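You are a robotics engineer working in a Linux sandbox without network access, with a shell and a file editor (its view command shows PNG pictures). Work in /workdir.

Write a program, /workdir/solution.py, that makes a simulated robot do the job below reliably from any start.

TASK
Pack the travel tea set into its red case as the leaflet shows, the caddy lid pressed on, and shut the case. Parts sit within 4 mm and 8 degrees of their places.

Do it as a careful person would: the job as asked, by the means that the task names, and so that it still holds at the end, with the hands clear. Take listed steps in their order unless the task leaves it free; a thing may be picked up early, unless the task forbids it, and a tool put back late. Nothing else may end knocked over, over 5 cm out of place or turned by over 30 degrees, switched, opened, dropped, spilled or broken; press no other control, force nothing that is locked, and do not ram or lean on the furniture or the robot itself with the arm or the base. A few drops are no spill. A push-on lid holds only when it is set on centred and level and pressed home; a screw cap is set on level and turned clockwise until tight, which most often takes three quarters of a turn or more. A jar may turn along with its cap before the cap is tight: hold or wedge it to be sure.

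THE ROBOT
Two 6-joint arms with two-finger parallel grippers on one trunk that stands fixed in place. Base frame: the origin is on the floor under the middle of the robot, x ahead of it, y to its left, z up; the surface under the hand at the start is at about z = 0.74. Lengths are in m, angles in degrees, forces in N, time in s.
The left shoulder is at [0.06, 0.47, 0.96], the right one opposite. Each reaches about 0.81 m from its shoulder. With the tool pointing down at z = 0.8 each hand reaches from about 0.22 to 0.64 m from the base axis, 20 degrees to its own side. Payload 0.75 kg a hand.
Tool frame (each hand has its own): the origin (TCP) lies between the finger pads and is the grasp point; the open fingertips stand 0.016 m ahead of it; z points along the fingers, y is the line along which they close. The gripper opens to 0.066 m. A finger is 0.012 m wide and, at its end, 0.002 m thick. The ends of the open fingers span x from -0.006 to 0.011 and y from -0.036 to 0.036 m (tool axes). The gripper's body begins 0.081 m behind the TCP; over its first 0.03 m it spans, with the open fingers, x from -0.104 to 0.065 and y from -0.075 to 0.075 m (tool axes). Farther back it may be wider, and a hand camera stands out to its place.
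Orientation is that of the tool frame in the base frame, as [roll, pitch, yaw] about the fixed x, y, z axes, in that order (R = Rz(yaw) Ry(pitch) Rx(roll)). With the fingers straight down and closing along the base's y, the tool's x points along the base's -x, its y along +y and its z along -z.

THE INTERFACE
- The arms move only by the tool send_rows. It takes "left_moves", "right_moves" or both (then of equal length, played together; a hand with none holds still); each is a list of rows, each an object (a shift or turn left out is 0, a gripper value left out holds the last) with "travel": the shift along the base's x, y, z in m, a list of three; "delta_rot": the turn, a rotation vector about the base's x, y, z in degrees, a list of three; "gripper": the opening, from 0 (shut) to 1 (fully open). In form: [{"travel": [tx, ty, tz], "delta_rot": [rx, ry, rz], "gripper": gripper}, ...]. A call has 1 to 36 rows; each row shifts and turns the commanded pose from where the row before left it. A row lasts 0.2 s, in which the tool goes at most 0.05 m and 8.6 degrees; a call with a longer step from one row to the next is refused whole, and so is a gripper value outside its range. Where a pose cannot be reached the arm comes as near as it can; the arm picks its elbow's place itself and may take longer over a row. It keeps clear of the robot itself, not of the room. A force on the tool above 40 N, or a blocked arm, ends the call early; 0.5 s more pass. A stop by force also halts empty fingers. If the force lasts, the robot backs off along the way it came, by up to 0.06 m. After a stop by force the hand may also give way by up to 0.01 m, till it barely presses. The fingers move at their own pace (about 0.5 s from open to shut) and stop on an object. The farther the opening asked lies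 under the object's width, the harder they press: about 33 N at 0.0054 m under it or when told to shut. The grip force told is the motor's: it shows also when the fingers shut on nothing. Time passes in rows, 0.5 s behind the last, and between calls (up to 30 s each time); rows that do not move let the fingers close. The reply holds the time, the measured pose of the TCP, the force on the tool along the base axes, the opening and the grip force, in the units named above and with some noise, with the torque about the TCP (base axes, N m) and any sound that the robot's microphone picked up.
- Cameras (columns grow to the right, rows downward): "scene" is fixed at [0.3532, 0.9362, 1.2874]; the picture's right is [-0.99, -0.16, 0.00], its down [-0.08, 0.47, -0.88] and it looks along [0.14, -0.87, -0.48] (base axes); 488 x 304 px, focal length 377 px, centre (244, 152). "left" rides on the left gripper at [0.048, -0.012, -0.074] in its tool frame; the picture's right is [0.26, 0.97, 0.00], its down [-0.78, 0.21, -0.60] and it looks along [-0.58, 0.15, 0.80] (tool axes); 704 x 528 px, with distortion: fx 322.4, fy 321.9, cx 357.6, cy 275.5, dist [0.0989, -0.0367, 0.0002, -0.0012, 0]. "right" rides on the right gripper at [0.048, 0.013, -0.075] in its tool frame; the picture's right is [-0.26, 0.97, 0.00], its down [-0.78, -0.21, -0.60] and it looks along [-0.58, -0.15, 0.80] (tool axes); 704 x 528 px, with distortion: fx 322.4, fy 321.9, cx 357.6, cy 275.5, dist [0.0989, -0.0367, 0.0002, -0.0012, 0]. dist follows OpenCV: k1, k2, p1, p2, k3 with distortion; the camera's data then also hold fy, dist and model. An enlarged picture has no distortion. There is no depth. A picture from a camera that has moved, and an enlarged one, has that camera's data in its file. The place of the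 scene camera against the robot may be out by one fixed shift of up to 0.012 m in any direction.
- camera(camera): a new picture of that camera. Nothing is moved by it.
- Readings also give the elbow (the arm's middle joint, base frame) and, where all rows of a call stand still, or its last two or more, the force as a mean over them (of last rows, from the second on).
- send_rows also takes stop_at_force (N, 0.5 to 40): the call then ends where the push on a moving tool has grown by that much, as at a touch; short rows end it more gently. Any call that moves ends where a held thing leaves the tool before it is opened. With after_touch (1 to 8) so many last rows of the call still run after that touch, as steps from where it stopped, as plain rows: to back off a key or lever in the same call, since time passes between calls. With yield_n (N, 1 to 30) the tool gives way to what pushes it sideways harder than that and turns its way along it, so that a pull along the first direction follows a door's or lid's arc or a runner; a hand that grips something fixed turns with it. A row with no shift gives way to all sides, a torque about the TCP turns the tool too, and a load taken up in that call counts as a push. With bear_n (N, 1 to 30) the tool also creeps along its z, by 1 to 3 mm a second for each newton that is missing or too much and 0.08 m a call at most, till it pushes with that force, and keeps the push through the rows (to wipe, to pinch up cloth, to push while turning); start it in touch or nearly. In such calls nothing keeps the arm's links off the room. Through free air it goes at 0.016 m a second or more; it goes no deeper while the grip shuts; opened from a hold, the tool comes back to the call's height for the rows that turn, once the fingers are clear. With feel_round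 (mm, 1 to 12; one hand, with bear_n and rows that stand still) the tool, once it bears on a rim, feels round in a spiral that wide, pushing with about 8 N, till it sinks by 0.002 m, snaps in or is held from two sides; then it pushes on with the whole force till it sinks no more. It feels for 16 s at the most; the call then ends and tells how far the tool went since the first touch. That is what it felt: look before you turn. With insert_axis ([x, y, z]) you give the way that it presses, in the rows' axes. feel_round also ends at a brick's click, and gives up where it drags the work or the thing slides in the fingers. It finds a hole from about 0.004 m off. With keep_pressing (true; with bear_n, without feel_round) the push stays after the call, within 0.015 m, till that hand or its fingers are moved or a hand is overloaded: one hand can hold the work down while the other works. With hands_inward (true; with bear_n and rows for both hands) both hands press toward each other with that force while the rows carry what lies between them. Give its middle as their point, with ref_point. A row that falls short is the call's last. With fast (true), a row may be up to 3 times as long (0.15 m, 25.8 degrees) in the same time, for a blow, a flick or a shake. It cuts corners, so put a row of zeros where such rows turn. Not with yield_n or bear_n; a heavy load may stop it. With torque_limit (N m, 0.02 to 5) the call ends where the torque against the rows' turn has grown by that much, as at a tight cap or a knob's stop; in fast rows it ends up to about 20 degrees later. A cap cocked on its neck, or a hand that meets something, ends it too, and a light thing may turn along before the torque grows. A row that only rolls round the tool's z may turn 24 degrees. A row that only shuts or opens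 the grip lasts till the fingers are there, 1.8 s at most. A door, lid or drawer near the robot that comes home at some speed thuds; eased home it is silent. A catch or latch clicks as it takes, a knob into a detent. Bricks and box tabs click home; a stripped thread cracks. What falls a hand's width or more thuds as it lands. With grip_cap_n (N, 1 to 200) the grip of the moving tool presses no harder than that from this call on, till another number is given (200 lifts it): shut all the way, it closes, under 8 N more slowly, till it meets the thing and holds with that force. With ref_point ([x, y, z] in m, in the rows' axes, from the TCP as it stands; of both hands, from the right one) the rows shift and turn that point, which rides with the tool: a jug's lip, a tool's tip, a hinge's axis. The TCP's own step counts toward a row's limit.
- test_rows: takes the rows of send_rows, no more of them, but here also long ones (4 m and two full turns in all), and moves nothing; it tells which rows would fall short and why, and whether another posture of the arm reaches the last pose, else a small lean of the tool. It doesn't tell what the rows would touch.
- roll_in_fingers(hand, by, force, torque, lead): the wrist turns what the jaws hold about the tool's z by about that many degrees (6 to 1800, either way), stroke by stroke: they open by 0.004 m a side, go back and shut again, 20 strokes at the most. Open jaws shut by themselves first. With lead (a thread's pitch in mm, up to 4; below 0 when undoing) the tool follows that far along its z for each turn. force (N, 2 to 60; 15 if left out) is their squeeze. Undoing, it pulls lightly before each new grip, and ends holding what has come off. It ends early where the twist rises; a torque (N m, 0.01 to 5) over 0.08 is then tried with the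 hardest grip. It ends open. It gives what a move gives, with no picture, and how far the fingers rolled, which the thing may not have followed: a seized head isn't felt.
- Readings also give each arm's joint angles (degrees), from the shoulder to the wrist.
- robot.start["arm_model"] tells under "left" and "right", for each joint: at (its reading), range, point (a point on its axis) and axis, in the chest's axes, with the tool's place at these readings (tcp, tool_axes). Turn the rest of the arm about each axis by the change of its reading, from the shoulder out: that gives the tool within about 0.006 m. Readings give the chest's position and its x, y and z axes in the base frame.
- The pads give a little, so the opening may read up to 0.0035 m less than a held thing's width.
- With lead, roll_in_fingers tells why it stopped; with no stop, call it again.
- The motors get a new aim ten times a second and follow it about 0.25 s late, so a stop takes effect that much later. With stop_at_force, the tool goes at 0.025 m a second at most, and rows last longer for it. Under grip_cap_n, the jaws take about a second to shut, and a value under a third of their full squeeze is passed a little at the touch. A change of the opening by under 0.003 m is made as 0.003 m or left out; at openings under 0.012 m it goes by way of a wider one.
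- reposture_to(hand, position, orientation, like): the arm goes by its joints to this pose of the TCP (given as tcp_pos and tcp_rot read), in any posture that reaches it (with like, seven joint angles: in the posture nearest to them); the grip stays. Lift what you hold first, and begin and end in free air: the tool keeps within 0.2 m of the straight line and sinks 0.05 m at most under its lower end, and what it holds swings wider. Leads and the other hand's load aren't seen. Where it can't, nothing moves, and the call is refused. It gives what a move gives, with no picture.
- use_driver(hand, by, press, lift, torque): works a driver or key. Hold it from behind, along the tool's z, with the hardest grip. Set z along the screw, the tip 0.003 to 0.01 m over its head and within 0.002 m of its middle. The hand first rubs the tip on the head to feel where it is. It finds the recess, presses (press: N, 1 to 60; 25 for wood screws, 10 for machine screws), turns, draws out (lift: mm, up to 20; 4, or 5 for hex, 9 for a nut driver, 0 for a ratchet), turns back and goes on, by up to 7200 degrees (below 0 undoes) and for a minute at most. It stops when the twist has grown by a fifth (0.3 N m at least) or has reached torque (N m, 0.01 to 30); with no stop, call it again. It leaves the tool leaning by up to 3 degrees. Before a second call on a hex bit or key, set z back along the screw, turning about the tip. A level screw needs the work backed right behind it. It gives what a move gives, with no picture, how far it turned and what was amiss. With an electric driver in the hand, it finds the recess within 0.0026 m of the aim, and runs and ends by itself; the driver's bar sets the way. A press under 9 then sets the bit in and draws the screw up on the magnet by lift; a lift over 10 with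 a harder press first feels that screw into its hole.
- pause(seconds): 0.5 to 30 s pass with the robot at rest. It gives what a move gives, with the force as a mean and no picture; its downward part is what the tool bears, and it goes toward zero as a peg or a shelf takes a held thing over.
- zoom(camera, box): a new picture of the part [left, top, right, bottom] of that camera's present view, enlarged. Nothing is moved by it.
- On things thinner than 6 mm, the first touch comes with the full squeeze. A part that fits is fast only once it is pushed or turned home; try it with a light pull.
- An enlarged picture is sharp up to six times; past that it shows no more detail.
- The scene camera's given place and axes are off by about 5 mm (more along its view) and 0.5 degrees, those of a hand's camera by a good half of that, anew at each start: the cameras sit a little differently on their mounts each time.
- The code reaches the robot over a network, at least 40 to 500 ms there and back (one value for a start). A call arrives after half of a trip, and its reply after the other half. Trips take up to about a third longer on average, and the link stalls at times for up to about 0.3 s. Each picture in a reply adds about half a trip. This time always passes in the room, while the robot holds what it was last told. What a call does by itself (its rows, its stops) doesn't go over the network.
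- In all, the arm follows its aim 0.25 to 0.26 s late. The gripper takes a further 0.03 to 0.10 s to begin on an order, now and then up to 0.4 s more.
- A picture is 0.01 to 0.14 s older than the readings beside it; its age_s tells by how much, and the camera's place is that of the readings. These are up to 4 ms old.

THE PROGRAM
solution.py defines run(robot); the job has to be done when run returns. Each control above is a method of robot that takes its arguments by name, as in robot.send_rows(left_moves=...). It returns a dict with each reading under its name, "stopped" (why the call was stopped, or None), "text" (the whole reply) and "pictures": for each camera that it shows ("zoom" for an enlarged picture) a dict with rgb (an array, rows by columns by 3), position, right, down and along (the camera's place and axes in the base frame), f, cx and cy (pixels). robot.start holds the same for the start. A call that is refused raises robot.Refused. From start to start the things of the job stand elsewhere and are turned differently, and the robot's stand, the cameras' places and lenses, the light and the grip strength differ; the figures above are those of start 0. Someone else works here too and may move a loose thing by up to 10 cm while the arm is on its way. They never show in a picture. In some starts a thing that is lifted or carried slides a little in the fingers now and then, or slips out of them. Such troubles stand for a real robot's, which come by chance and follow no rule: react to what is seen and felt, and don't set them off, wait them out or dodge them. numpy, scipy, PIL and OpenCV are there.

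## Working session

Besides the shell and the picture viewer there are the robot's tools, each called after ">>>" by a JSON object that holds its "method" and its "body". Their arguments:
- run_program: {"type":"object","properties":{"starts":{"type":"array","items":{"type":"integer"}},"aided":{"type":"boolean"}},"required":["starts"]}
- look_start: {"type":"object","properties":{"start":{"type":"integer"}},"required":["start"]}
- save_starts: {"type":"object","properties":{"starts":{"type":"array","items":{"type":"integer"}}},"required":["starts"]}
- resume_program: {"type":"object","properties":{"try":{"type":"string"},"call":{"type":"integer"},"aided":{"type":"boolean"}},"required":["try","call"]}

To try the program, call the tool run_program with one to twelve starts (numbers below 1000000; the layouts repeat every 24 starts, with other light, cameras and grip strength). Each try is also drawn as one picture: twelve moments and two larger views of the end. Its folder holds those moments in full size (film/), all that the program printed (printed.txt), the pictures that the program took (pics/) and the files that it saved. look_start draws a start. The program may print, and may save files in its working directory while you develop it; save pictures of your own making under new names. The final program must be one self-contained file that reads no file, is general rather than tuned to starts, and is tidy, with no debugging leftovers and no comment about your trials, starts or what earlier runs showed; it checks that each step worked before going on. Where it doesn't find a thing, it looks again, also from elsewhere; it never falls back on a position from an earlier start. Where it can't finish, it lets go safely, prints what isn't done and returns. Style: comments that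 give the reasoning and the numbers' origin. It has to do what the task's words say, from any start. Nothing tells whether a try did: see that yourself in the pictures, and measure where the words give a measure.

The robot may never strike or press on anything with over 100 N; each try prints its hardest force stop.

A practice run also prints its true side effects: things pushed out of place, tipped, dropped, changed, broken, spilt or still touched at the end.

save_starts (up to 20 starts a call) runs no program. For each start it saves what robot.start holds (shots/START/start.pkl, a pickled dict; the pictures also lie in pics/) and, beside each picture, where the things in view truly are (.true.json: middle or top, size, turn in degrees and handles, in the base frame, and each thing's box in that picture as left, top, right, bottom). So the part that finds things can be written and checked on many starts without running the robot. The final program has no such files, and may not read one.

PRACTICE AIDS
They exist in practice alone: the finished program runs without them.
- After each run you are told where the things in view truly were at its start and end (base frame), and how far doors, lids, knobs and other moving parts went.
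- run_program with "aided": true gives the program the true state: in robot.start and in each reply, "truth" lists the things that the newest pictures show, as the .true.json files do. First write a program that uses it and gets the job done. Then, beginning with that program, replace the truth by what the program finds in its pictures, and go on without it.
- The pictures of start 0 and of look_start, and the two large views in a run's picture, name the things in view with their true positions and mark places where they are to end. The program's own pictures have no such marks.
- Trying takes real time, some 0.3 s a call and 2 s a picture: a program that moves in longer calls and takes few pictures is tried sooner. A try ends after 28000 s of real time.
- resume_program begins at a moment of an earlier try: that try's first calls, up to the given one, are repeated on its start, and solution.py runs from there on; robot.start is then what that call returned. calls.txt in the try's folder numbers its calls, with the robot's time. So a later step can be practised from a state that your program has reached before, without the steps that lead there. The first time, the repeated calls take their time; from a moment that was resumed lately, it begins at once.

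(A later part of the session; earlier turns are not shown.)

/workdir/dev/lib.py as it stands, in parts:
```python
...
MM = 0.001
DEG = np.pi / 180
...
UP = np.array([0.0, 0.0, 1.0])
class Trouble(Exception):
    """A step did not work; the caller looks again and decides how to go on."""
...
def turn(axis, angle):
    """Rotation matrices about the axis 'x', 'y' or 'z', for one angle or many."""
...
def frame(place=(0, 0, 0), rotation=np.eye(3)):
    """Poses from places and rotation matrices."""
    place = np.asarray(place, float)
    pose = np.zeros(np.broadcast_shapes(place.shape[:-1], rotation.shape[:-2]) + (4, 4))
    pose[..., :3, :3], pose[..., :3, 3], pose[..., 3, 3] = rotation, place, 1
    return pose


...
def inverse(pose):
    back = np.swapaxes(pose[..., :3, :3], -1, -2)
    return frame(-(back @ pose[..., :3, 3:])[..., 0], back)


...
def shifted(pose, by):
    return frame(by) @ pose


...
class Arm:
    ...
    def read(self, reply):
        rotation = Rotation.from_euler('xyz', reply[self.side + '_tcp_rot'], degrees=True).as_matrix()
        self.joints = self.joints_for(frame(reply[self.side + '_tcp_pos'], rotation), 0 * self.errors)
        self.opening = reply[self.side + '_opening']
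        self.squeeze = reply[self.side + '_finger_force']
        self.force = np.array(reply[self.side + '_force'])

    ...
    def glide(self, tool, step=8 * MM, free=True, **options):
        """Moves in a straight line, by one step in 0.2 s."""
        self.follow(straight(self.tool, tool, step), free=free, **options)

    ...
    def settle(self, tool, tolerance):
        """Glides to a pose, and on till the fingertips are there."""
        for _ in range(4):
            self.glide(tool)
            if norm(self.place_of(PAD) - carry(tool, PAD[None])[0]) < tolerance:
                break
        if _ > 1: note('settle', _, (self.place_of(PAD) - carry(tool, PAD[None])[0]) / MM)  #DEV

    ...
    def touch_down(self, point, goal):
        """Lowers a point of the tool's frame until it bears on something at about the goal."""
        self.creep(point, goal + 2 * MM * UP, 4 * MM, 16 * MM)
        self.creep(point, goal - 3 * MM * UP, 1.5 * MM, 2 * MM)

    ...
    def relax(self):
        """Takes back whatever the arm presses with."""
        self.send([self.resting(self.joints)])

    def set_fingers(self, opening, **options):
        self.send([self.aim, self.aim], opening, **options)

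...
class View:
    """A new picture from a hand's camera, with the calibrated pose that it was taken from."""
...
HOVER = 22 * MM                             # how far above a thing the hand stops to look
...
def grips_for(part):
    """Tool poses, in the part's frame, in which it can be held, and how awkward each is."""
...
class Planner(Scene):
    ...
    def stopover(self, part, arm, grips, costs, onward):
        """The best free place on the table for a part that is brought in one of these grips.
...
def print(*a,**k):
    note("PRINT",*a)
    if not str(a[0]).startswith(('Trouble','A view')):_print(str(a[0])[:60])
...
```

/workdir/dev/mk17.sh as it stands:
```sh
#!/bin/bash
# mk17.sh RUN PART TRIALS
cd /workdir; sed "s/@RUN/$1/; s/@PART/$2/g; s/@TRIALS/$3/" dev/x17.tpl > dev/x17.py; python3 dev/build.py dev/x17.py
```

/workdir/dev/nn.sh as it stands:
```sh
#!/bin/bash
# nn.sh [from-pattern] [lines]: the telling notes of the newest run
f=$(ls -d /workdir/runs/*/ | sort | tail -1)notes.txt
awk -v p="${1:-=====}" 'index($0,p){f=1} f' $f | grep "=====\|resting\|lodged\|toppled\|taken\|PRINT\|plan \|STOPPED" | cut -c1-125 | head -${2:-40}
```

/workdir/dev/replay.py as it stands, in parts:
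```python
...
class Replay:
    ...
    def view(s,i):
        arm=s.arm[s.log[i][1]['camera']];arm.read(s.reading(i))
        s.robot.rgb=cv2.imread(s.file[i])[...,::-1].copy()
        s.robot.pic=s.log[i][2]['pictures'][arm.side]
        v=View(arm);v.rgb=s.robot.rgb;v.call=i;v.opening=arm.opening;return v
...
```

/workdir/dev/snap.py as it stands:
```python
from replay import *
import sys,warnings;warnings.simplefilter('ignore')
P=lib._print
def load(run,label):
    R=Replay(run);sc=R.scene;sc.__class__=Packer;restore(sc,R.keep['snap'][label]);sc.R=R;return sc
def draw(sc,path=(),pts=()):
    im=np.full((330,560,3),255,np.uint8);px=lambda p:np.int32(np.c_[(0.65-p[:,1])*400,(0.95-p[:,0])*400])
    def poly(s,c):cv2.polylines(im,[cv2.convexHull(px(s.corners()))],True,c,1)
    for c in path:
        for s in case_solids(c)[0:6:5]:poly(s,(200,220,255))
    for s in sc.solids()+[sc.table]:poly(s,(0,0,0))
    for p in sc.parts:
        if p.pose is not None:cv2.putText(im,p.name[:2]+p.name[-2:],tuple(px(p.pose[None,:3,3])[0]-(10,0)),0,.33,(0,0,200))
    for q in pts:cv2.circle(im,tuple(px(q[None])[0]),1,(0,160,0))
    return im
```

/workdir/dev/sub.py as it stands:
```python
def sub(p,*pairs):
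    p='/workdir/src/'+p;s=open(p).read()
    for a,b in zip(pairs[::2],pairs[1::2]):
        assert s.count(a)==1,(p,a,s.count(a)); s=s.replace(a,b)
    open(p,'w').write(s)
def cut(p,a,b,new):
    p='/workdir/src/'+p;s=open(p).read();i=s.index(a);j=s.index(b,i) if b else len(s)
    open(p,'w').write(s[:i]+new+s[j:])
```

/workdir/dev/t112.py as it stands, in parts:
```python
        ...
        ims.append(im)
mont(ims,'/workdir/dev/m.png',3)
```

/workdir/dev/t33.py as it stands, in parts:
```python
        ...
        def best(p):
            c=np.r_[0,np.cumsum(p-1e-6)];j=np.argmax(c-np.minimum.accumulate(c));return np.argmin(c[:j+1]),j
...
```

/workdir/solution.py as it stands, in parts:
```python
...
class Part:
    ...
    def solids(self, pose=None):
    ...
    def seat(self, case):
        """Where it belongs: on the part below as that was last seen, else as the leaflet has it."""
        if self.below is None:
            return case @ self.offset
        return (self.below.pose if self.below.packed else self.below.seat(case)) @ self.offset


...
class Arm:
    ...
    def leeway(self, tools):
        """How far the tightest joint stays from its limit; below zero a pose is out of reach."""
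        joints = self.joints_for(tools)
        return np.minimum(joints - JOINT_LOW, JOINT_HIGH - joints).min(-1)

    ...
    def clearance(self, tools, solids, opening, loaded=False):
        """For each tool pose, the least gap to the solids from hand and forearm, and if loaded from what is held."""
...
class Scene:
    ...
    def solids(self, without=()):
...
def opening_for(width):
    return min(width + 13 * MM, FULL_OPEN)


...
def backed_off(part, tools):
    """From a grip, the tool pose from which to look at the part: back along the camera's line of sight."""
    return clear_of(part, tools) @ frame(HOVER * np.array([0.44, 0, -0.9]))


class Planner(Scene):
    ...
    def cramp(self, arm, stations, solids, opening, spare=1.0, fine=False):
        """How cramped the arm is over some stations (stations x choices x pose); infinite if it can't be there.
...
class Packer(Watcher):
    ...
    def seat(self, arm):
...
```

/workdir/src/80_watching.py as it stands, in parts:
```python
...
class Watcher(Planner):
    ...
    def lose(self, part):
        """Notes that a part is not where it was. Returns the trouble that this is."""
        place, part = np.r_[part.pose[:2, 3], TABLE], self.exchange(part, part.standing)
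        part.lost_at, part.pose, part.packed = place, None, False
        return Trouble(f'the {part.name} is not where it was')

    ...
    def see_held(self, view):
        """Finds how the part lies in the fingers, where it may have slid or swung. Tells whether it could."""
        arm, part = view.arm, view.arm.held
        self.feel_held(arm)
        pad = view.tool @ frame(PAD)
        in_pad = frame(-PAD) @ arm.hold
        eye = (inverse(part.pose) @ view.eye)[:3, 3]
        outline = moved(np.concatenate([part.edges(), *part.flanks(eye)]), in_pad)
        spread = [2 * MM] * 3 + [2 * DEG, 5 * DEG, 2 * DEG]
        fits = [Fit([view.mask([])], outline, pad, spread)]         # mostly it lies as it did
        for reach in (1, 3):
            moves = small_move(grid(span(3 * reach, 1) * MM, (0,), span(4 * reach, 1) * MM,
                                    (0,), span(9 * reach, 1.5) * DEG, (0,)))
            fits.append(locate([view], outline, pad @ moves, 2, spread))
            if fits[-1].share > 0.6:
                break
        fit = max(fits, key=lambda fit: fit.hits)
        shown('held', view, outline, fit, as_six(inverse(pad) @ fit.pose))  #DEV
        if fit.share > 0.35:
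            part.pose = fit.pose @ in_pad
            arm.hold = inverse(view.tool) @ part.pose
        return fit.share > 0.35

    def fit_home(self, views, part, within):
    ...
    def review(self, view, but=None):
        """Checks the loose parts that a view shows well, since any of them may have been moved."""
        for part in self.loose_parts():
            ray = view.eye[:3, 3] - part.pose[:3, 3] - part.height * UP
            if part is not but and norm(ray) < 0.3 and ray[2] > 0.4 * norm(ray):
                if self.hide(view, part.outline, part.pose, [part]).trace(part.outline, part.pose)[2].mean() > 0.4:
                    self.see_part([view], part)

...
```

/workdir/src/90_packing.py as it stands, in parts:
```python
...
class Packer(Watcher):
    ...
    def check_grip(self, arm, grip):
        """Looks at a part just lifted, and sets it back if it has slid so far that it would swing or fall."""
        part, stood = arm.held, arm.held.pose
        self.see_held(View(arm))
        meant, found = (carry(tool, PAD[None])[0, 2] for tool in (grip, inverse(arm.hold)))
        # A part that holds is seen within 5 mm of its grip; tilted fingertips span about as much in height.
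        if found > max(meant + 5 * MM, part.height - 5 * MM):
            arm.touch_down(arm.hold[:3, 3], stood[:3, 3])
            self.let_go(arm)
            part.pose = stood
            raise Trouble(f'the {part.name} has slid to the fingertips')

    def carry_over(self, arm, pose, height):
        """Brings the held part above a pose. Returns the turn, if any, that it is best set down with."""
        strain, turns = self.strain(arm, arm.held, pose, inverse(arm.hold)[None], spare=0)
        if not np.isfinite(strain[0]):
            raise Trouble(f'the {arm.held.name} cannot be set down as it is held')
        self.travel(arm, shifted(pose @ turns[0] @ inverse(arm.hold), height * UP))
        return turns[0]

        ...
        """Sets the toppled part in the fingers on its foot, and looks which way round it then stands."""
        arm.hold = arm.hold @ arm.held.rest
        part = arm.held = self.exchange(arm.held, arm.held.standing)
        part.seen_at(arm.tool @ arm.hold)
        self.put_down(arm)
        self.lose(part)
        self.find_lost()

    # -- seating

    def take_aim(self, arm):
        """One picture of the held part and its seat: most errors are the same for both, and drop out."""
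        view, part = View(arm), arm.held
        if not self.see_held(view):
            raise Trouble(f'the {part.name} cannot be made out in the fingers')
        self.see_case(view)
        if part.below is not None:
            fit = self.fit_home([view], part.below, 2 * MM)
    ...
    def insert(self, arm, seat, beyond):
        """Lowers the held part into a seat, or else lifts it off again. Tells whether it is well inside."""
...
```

>>> {"method": "resume_program", "body": {"try": "053_start130", "call": 75, "aided": true}}

```text
start 130: the program ran to its end; ended at 473 s after 172 calls; force stops 2, the hardest at 40 N; side effects: tea tongs is still touched; picture: runs/058_start130/film.png
truly, at the start (base frame, m): tea case middle [0.46, -0.11, 0.756], turned -90.0 degrees; clay teapot middle [0.334, -0.614, 0.769], turned 100.0 degrees; infuser basket middle [0.476, 0.128, 0.762], turned -157.0 degrees; teapot lid middle [0.342, -0.36, 0.752], turned 107.0 degrees; porcelain jug middle [0.359, 0.3, 0.774], turned 6.0 degrees; brass strainer middle [0.674, -0.421, 0.752], turned -5.0 degrees; small tea caddy middle [0.383, 0.114, 0.77], turned -179.0 degrees; caddy stopper middle [0.42, 0.21, 0.75], turned 178.0 degrees; small tea cup middle [0.62, 0.103, 0.758], turned -116.0 degrees; small tea cup middle [0.492, 0.304, 0.758], turned -101.0 degrees; small tea cup middle [0.471, -0.346, 0.758], turned -72.0 degrees; small tea cup middle [0.361, -0.497, 0.758], turned -67.0 degrees; bamboo tongs middle [0.635, 0.297, 0.748], turned 117.0 degrees; bamboo scoop middle [0.449, -0.522, 0.748], turned -50.0 degrees; caddy lid middle [0.562, -0.463, 0.756], turned 53.0 degrees; tea case lid middle [0.653, -0.11, 0.874], turned to 102.0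 degrees (shut 0.0, open 102.0)
truly, at the end (base frame, m): tea case middle [0.461, -0.102, 0.756], turned -90.0 degrees; clay teapot middle [0.334, -0.614, 0.769], turned 100.0 degrees; infuser basket middle [0.476, 0.128, 0.762], turned -157.0 degrees; teapot lid middle [0.342, -0.36, 0.752], turned 107.0 degrees; porcelain jug middle [0.359, 0.3, 0.774], turned 6.0 degrees; brass strainer middle [0.674, -0.421, 0.752], turned -5.0 degrees; small tea caddy middle [0.383, 0.114, 0.77], turned -179.0 degrees; caddy stopper middle [0.42, 0.21, 0.75], turned 178.0 degrees; small tea cup middle [0.492, 0.304, 0.758], turned -101.0 degrees; small tea cup middle [0.532, -0.412, 0.763], turned -101.0 degrees; small tea cup middle [0.361, -0.497, 0.758], turned -67.0 degrees; bamboo tongs middle [0.614, -0.356, 0.763], turned -157.0 degrees; bamboo scoop middle [0.449, -0.522, 0.748], turned -50.0 degrees; caddy lid middle [0.562, -0.463, 0.756], turned 53.0 degrees; tea case lid middle [0.654, -0.102, 0.874], turned to 102.0 degrees (shut 0.0, open 102.0)
truly, parts that move: tea case lid turns from 0 (shut) to 102 (open) degrees: 102 at the start, 102 to 102 on the way, 102 at the end
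FAILED tongs (7, 3) ([-2.0, 2.0, 4.0], 90) 50
```

```bash
cd /workdir && cp keep/solution_b.py solution.py; dev/nn.sh dropped 200 | grep -v "= drop \|toppled\|plan " | tail -30
```

```text
[50] ===== dropped tongs (7, 3) t 247.30 
[64] taken tongs 0.22 
[64] ===== pack tongs t 272.90 
[155] PRINT Trouble: the case is not where it was 
[163] STOPPED stopped in row 5 (right hand): the force on the tool passed its limit at 40 N (the readings are from after the 
[163] PRINT Trouble: the right arm: stopped in row 5 (right hand): the force on the tool passed its limit at 40 N (the readin
[172] STOPPED stopped in row 5 (right hand): the force on the tool passed its limit at 40 N (the readings are from after the 
[172] PRINT Trouble: the right arm: stopped in row 5 (right hand): the force on the tool passed its limit at 40 N (the readin
```

```bash
cd /workdir && awk '/dropped tongs/{f=1} f' runs/058_start130/notes.txt | grep -v "  low [0-9]" | cut -c1-112 | head -64
```

```text
[50] ===== dropped tongs (7, 3) t 247.30 
[58]   see case 321/347 [0.6,-0.1,-0.,-0.,0.,-0.] 
[64]   see tongs 192/458 [-1.9,-1.7,0.,0.,0.,-0.3] 
[64] hue 0.06 
[64] find tongs 0.45 0.48 [453.8,-51.19,772.23] 0.01 
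[64] find tongs 0.42 0.47 [455.31,-50.35,766.69] 0.06 
[64] find tongs 0.42 0.48 [453.19,-51.49,775.54] 0.04 
[64] find tongs 0.41 0.49 [453.72,-51.11,771.76] 0.01 
[64] find tongs 0.40 0.55 [454.55,-50.43,767.63] 3.88 
[64] find tongs 0.39 0.44 [455.36,-50.19,764.82] 0.04 
[64] find tongs 0.38 0.49 [453.22,-51.45,775.3] 0.02 
[64] find tongs 0.38 0.40 [456.01,-49.76,761.44] 0.02 
[64] find tongs 0.36 0.49 [454.77,-50.94,769.84] 0.04 
[64] taken tongs 0.22 
[64] ===== pack tongs t 272.90 
[64] plan tongs right cost=0.63 direct=0.63 grip=[180.,10.,0.] via=None
[66]   see tongs 59/156 [7.5,-1.3,-0.,0.,-0.,0.1] 
[66]   see tongs 90/156 [3.,0.2,7.1,-0.,3.6,0.3] 
[74]   see tongs 73/156 [4.2,-1.6,-0.,0.,0.,-0.] 
[74]   see tongs 100/164 [4.6,-2.2,9.2,-5.7,0.9,-0.4] 
[75] opening 14.90 width 16.00 
[77]   see held 67/129 [-1.2,0.3,-4.2,2.1,2.8,0.] 
[77] low way 2 -1.00 
[79]   see held 70/127 [-6.,1.5,-2.3,-2.,-1.2,0.7] 
[79]   see case 78/83 [0.2,-0.1,0.,0.,0.,-0.] 
[79]   leeway 22.00 
[103]   see held 66/141 [-0.4,0.6,2.1,-0.8,-27.6,0.2] 
[103]   see case 56/58 [-0.9,2.6,0.2,0.1,0.,0.1] 
[103]   leeway 4.48 
[126]   see held 72/125 [-6.2,0.2,-0.9,1.4,9.4,-0.2] 
[126]   see case 70/76 [-0.2,0.1,-0.1,0.1,0.,0.] 
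[126]   leeway 12.97 
[147]   see held 74/125 [9.,0.5,-14.8,-0.1,13.4,0.6] 
[147]   see case 51/55 [0.4,0.,0.1,0.,0.,-0.] 
[147]   leeway 17.39 
[151] settle 3 [8.73,1.45,15.13] 
[155]   see held 59/112 [-2.8,-0.6,0.1,1.7,4.5,-0.1] 
[155]   see case 12/76 [-0.,-0.5,-0.,-0.,-0.,-0.1] 
[155] PRINT Trouble: the case is not where it was 
[157] low way 24 -8.17 
[159]   see case 214/221 [-7.6,-2.5,-0.1,-0.,0.,0.] 
[159] low way 40 -0.65 
[162]   see held 57/119 [0.1,-0.3,1.,-0.,-1.6,0.1] 
[163] STOPPED stopped in row 5 (right hand): the force on the tool passed its limit at 40 N (the readings are fr
[163] PRINT Trouble: the right arm: stopped in row 5 (right hand): the force on the tool passed its limit at 40 
[165] low way 32 -3.14 
[167]   see case 273/275 [-0.2,0.4,-0.1,-0.,0.,-0.] 
[167] low way 47 -0.94 
[170]   see held 64/123 [3.1,0.3,-1.4,-0.3,1.5,0.4] 
[172] STOPPED stopped in row 5 (right hand): the force on the tool passed its limit at 40 N (the readings are fr
[172] PRINT Trouble: the right arm: stopped in row 5 (right hand): the force on the tool passed its limit at 40 
[172] real 336.45 cpu 53.38 
```

View /workdir/runs/058_start130/film.png

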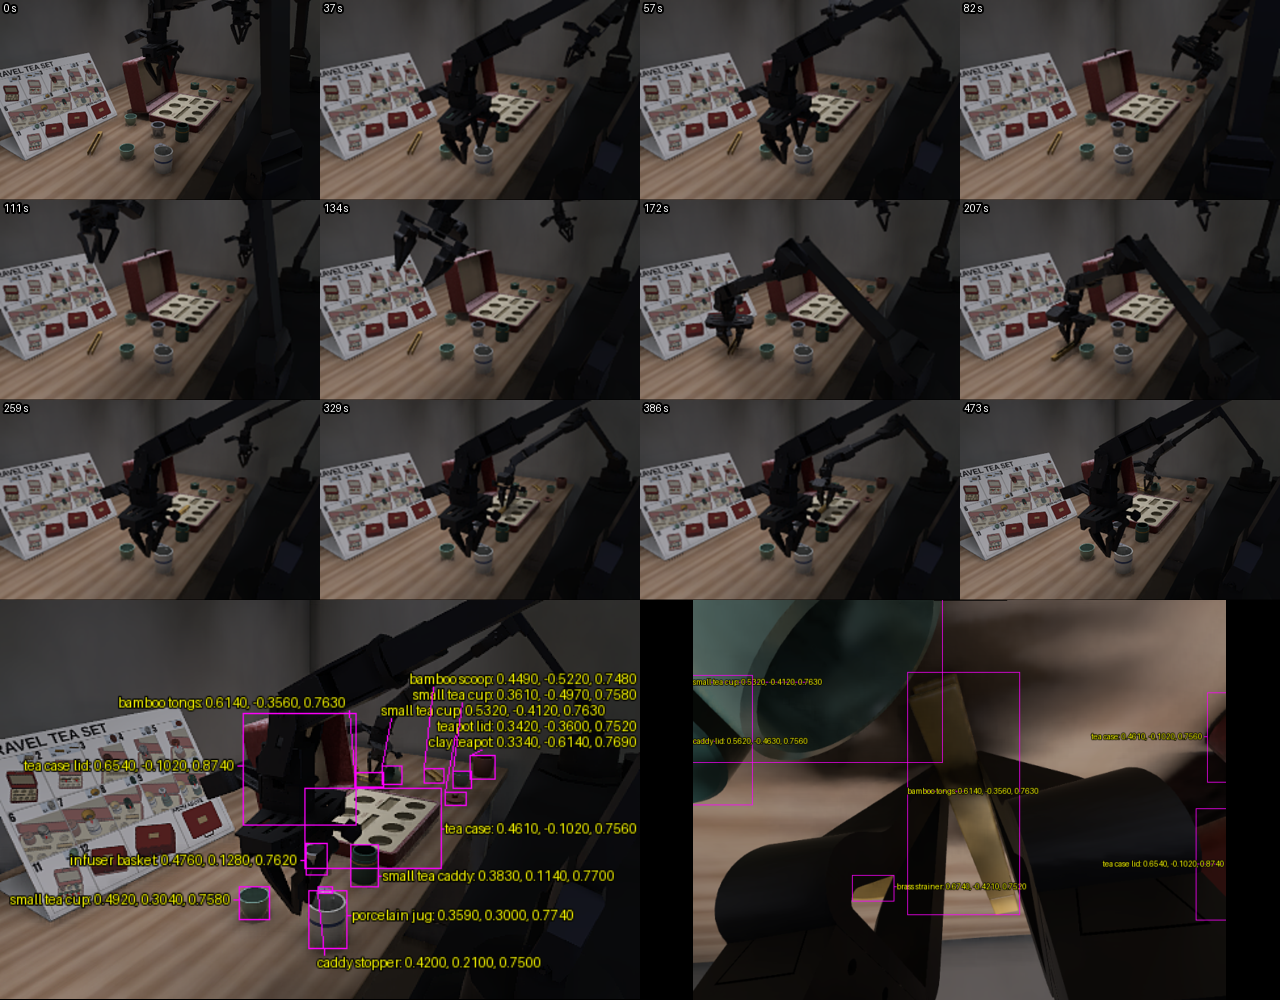

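```bash
cd /workdir && python3 - <<'EOF'
import glob,re,numpy as np
S={};lost=[]
for f in sorted(glob.glob('runs/03[3-9]*/notes.txt')+glob.glob('runs/05[3]*/notes.txt')):
    L=open(f).read().split('\n');part=None;first=False;started=False;best={}
    for l in L:
        if '=====' in l:started=True
        m=re.search(r'\] plan (.*?) (left|right)',l)
        if m:part=m[1].rstrip(' 1234');first=True
        m=re.search(r'see held (\d+)/(\d+)',l)
        if m and part in('tongs','scoop'):
            S.setdefault((part,'first' if first else 'later'),[]).append(int(m[1])/max(int(m[2]),1));first=False
        m=re.search(r'find (tongs|scoop) ([\d.]+) ([\d.]+)',l)
        if m:best[m[1]]=max(best.get(m[1],(0,0)),(float(m[2])*float(m[3]),float(m[3])))
        m=re.search(r'taken (tongs|scoop)',l)
        if m:
            (lost if started else S.setdefault((m[1],'survey'),[])).append((m[1],best[m[1]][1]) if started else best[m[1]][1]);best.pop(m[1])
for k,v in sorted(S.items()):print(k,len(v),np.round(np.percentile(v,[0,3,10,50]),2))
print(lost)
EOF
```

```text
('scoop', 'first') 39 [0.76 0.8  0.82 0.88]
('scoop', 'later') 43 [0.75 0.8  0.82 0.87]
('scoop', 'survey') 33 [0.56 0.56 0.56 0.66]
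('tongs', 'first') 48 [0.83 0.83 0.85 0.9 ]
('tongs', 'later') 68 [0.8  0.82 0.85 0.91]
('tongs', 'survey') 33 [0.57 0.59 0.61 0.66]
[('tongs', 0.59), ('scoop', 0.86)]
```

```bash
cd /workdir && cat > /tmp/e4.py <<'EOF'
import sys;sys.path.insert(0,'/workdir/dev')
from sub import *
sub('80_watching.py',
"""        if fit.share > 0.35:
            part.pose = fit.pose @ in_pad
            arm.hold = inverse(view.tool) @ part.pose
        return fit.share > 0.35
""","""        # A bar shows three quarters of its outline or more, and still about half if the wrong face is up.
        is_seen = fit.share > (0.63 if part.is_bar else 0.35)
        if is_seen:
            part.pose = fit.pose @ in_pad
            arm.hold = inverse(view.tool) @ part.pose
        return is_seen
""")
sub('90_packing.py',
"""        self.see_held(View(arm))
        meant, found""","""        if not self.see_held(View(arm)) and part.kind == 'tongs':
            self.roll_over(arm)
            raise self.lose(part)
        meant, found""",
"""    # -- seating
""",'''    def roll_over(self, arm):
        """For tongs that have fallen on their side: sets them down on one edge, to tip onto the next face.

        Their section is square, so they tip at 45 degrees; at 55 the gripper's body would touch the table.
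        """
        part, middle = arm.held, arm.held.height / 2 * UP
        holds = arm.hold @ frame(middle, turn('x', np.array([-50, 50]) * DEG)) @ frame(-np.sqrt(2) * middle)
        _, k, pose = self.stopover(part, arm, inverse(holds), np.zeros(2), np.zeros((2, len(grips_for(part)[0]))))
        if pose is None:
            raise Trouble(f'there is no place to turn the {part.name} over')
        arm.hold = holds[k]
        self.carry_over(arm, pose, HOVER)
        self.review(View(arm))
        arm.settle(shifted(pose @ inverse(arm.hold), HOVER / 2 * UP), 3 * MM)
        arm.touch_down(arm.hold[:3, 3], pose[:3, 3])
        arm.relax()
        part.pose, arm.held = pose, None
        arm.set_fingers(arm.width + 4 * MM)
        arm.glide(arm.tool @ frame((0, 0, -0.05)))      # straight up, the lower finger would tip them back

    # -- seating
''')
EOF
python3 /tmp/e4.py && dev/mk17.sh 053_start130 "tongs" "{'tongs':[(7,3)],'scoop':[(-12,5)],'teapot':[(-6,-8)],'basket':[(0,-8),(-8,-15)],'jug':[(-6,-10)],'stopper':[(0,-8)]}"
```

```text
2834 lines
```

>>> {"method": "resume_program", "body": {"try": "053_start130", "call": 75, "aided": true}}

```text
start 130: the program ran to its end; ended at 965 s after 451 calls; force stops 0; side effects: none; picture: runs/059_start130/film.png
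truly, at the start (base frame, m): tea case middle [0.46, -0.11, 0.756], turned -90.0 degrees; clay teapot middle [0.334, -0.614, 0.769], turned 100.0 degrees; infuser basket middle [0.476, 0.128, 0.762], turned -157.0 degrees; teapot lid middle [0.342, -0.36, 0.752], turned 107.0 degrees; porcelain jug middle [0.359, 0.3, 0.774], turned 6.0 degrees; brass strainer middle [0.674, -0.421, 0.752], turned -5.0 degrees; small tea caddy middle [0.383, 0.114, 0.77], turned -179.0 degrees; caddy stopper middle [0.42, 0.21, 0.75], turned 178.0 degrees; small tea cup middle [0.62, 0.103, 0.758], turned -116.0 degrees; small tea cup middle [0.492, 0.304, 0.758], turned -101.0 degrees; small tea cup middle [0.471, -0.346, 0.758], turned -72.0 degrees; small tea cup middle [0.361, -0.497, 0.758], turned -67.0 degrees; bamboo tongs middle [0.635, 0.297, 0.748], turned 117.0 degrees; bamboo scoop middle [0.449, -0.522, 0.748], turned -50.0 degrees; caddy lid middle [0.562, -0.463, 0.756], turned 53.0 degrees; tea case lid middle [0.653, -0.11, 0.874], turned to 102.0 degrees (shut 0.0, open 102.0)
truly, at the end (base frame, m): tea case middle [0.456, -0.112, 0.756], turned -91.0 degrees; clay teapot middle [0.511, -0.019, 0.783], turned -41.0 degrees; infuser basket middle [0.516, -0.013, 0.798], turned -90.0 degrees; teapot lid middle [0.515, -0.013, 0.826], turned 55.0 degrees; porcelain jug middle [0.513, -0.098, 0.796], turned -91.0 degrees; brass strainer middle [0.674, -0.421, 0.752], turned -5.0 degrees; small tea caddy middle [0.383, 0.114, 0.77], turned -179.0 degrees; caddy stopper middle [0.42, 0.21, 0.75], turned 178.0 degrees; small tea cup middle [0.62, 0.103, 0.758], turned -116.0 degrees; small tea cup middle [0.492, 0.304, 0.758], turned -101.0 degrees; small tea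 cup middle [0.471, -0.346, 0.758], turned -72.0 degrees; small tea cup middle [0.361, -0.497, 0.758], turned -67.0 degrees; bamboo tongs middle [0.454, -0.054, 0.774], turned -91.0 degrees; bamboo scoop middle [0.454, -0.203, 0.771], turned 89.0 degrees; caddy lid middle [0.562, -0.463, 0.756], turned 53.0 degrees; tea case lid middle [0.649, -0.114, 0.874], turned to 102.0 degrees (shut 0.0, open 102.0)
truly, parts that move: tea case lid turns from 0 (shut) to 102 (open) degrees: 102 at the start, 102 to 102 on the way, 102 at the end
ok tongs (7, 3) ([0.0, 2.0, 3.0], 62) troubles 1 ([-0.0, 2.0, 3.0], 62) 47
ok scoop (-12, 5) ([-3.0, -6.0, 4.0], 11) troubles 0 ([1.0, 3.0, -0.0], 2) 101
ok teapot (-6, -8) ([5.0, -4.0, 0.0], 0) troubles 0 ([5.0, -3.0, 0.0], 0) 180
ok basket (0, -8) ([-4.0, 2.0, 24.0], 41) troubles 0 ([-0.0, 0.0, -0.0], 0) 210
ok basket (-8, -15) ([15.0, -8.0, 36.0], 0) troubles 0 ([-1.0, 2.0, -1.0], 0) 286
FAILED jug (-6, -10) ([-8.0, -1.0, 9.0], 40) 430
```

```bash
cd /workdir && cp keep/solution_b.py solution.py; dev/nn.sh dropped 200 | grep -v "= drop \|toppled\|plan " | tail -30
```

```text
[47] ===== dropped tongs (7, 3) t 244.10 
[61] ===== pack tongs t 269.50 
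[74] PRINT Trouble: the tongs is not where it was 
[84] ===== pack tongs' t 307.80 
[101] ===== dropped scoop (-12, 5) t 344.30 
[114] ===== pack scoop t 362.60 
[180] ===== dropped teapot (-6, -8) t 470.10 
[193] ===== pack teapot t 488.70 
[210] ===== dropped basket (0, -8) t 522.40 
[224] resting basket 310 0.80 41.10 [10.65,-1.03,29.79] 0.02 
[224] lodged basket 41.10 
[224] ===== pack basket t 548.10 
[286] ===== dropped basket (-8, -15) t 658.60 
[299] resting basket 279 0.86 0.19 [15.31,-9.32,36.02] 0.03 
[299] lodged basket 0.19 
[299] ===== pack basket t 678.50 
[346] ===== pack teapot lid t 751.90 
[430] ===== dropped jug (-6, -10) t 891.10 
[443] resting jug 262 0.65 38.47 [10.79,-5.36,15.45] 0.03 
[443] lodged jug 38.47 
[443] ===== pack jug t 909.70 
[443] PRINT Trouble: there is no place for the case at which all can be reached 
[447] ===== pack jug' t 945.80 
[447] PRINT Trouble: there is no place for the case at which all can be reached 
[451] ===== pack jug'' t 964.70 
[451] PRINT Trouble: there is no place for the case at which all can be reached 
```

```bash
cd /workdir && md5sum solution.py && awk '/dropped tongs/{f=1} /dropped scoop/{f=0} f' runs/059_start130/notes.txt | grep "see tongs\|find\|hue\|taken" | cut -c1-100; python3 - <<'EOF'
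import glob,re,numpy as np
S={}
for f in sorted(glob.glob('runs/03[3-9]*/notes.txt')+glob.glob('runs/053*/notes.txt')):
    L=open(f).read().split('\n')
    for i,l in enumerate(L):
        m=re.search(r'above (tongs|scoop) ([\d.]+)',l)
        if m and float(m[2])<1:
            n=re.search(r'(\d+)/(\d+)',L[i-1]);S.setdefault((m[1],'above'),[]).append(int(n[1])/int(n[2]))
        m=re.search(r'inspected (tongs|scoop)',l)
        if m:
            n=re.search(r'(\d+)/(\d+)',L[i-1]);S.setdefault((m[1],'insp'),[]).append(int(n[1])/int(n[2]))
for k,v in sorted(S.items()):print(k,len(v),np.round(np.percentile(v,[0,3,10,50]),2))
EOF
cd dev && cat > t113.py <<'EOF'
from snap import *
sc=load('059_start130','pack jug');jug=sc.parts[5]
P(np.round(inverse(jug.seat(sc.case))@jug.pose,2))
grips,awk=grips_for(jug);tools=jug.pose@grips
for arm in sc.arms:
    st=np.array([tools,shifted(tools,(jug.depth+HOVER)*UP),backed_off(jug,tools)])
    lee=arm.leeway(st).min(0)>DEG;level=np.abs(tools[:,2,1])<np.sin(10*DEG)
    a=np.isfinite(sc.cramp(arm,st,sc.solids([jug,'tray']),opening_for(jug.width)));b=np.isfinite(sc.cramp(arm,st,sc.solids([jug]),opening_for(jug.width)))
    room=np.min([arm.clearance(t,sc.solids([jug]),opening_for(jug.width)) for t in st],0)
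    P(arm.side,len(grips),'reach',lee.sum(),'level',(lee&level).sum(),'free',a.sum(),'free+level',(a&level).sum(),'free w tray',b.sum(),np.sort(room[lee]/MM)[-5:].round(1))
EOF
python3 t113.py
```

```text
198fad98ca1cd28947b40180ea403da9  solution.py
[61]   see tongs 217/479 [0.2,3.1,-0.,-0.,0.,0.] 
[61]   see tongs 296/487 [0.3,-0.9,1.7,-19.,1.3,0.4] 
[63]   see tongs 53/156 [0.4,2.,0.,0.,0.,-0.1] 
[63]   see tongs 89/156 [4.7,1.6,10.3,0.4,-1.,-0.1] 
[71]   see tongs 67/156 [3.7,3.,0.,0.,0.,-0.] 
[71]   see tongs 97/156 [3.5,1.6,6.4,0.5,-0.9,-0.1] 
[84]   see tongs 222/484 [0.2,3.1,0.,-0.,0.,0.1] 
('scoop', 'above') 33 [0.79 0.81 0.82 0.86]
('scoop', 'insp') 25 [0.63 0.63 0.65 0.75]
('tongs', 'above') 32 [0.69 0.72 0.73 0.79]
('tongs', 'insp') 28 [0.57 0.59 0.62 0.72]
[[ 0.82  0.18 -0.55  0.01]
 [-0.02  0.96  0.29 -0.01]
 [ 0.58 -0.23  0.78  0.02]
 [ 0.    0.    0.    1.  ]]
right 570 reach 15 level 0 free 1 free+level 0 free w tray 1 [-0.3 -0.2  0.5  2.   4.5]
left 570 reach 32 level 0 free 0 free+level 0 free w tray 0 [-5.7 -4.8 -4.6 -3.6 -2. ]
```

```bash
cd /workdir && md5sum solution.py keep/solution_b.py && wc -l src/*.py && ls dev keep && cat dev/build.py
```

```text
198fad98ca1cd28947b40180ea403da9  solution.py
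198fad98ca1cd28947b40180ea403da9  keep/solution_b.py
   191 src/10_geometry.py
   245 src/20_things.py
   279 src/30_arm.py
   268 src/40_vision.py
   199 src/50_finding.py
   432 src/60_scene.py
   363 src/70_planning.py
   244 src/80_watching.py
   499 src/90_packing.py
  2720 total
dev:
DB8.pkl
E8.pkl
P.pkl
S8.pkl
S8b.pkl
att.sh
build.py
cam.py
chk.py
chk047.txt
devhead.py
fin.py
fit0.py
j.py
kin0.py
l0.png
l14.png
l15.png
l16.png
l17.png
l5.png
lag.py
last.py
last3.py
lay0.png
lay1.png
layouts.py
leaf.png
lib.py
m.png
m1.png
m2.png
mk17.sh
mont.py
mv.py
mv2.py
n.sh
nn.sh
o1.txt
o2.txt
parts.png
plot.py
pp.sh
replay.py
sc0.png
sc1.png
show.py
snap.py
sp.py
spout.pkl
stop.py
sub.py
t1.py
t10.py
t100.py
t101.py
t102.py
t103.py
t104.py
t105.py
t106.py
t11.py
t110.py
t111.py
t112.py
t113.py
t12.py
t13.py
t14.py
t15.py
t16.py
t17.py
t18.py
t19.py
t2.py
t20.py
t21.py
t22.py
t23.py
t24.py
t25.py
t26.py
t27.py
t28.py
t29.py
t3.py
t30.py
t31.py
t32.py
t33.py
t34.py
t35.py
t36.py
t37.py
t4.py
t40.py
t41.py
t42.py
t43.py
t44.py
t45.py
t46.py
t47.py
t48.py
t49.py
t5.py
t50.py
t51.py
t52.py
t53.py
t54.py
t55.py
t56.py
t57.py
t58.py
t59.py
t6.py
t60.py
t61.py
t62.py
t63.py
t64.py
t65.py
t66.py
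t67.py
t68.py
t69.py
t7.py
t70.py
t71.py
t72.py
t73.py
t74.py
t8.py
t80.py
t81.py
t82.py
t83.py
t84.py
t85.py
t86.py
t87.py
t88.py
t89.py
t9.py
t90.py
t91.py
t92.py
t93.py
t94.py
t95.py
t95.sh
t96.py
t97.py
t98.py
t98.sh
t99.py
tq.py
tr.py
tro.sh
x1.py
x10.py
x11.py
x12.py
x13.py
x14.py
x15.py
x16.py
x17.py
x17.tpl
x2.py
x3.py
x4.py
x5.py
x6.py
x7.py
x8.py
x9.py

keep:
solution_b.py
src_b
#!/usr/bin/env python3
# build.py [final | experiment-file]
import glob,sys
src=''.join(open(f).read() for f in sorted(glob.glob('/workdir/src/[0-9]*.py')))
if sys.argv[1:]==['final']:
    src=''.join(l for l in src.splitlines(True) if '#DEV' not in l).rstrip()+'\n'
else:
    src+=open('/workdir/dev/devhead.py').read()
    open('/workdir/dev/lib.py','w').write(src)
    if sys.argv[1:]:src+=open(sys.argv[1]).read()
    src+='\n_run=run\ndef run(robot): dev_run(_run,robot)\n'
open('/workdir/solution.py','w').write(src);compile(src,'solution.py','exec');print(len(src.splitlines()),'lines')
```

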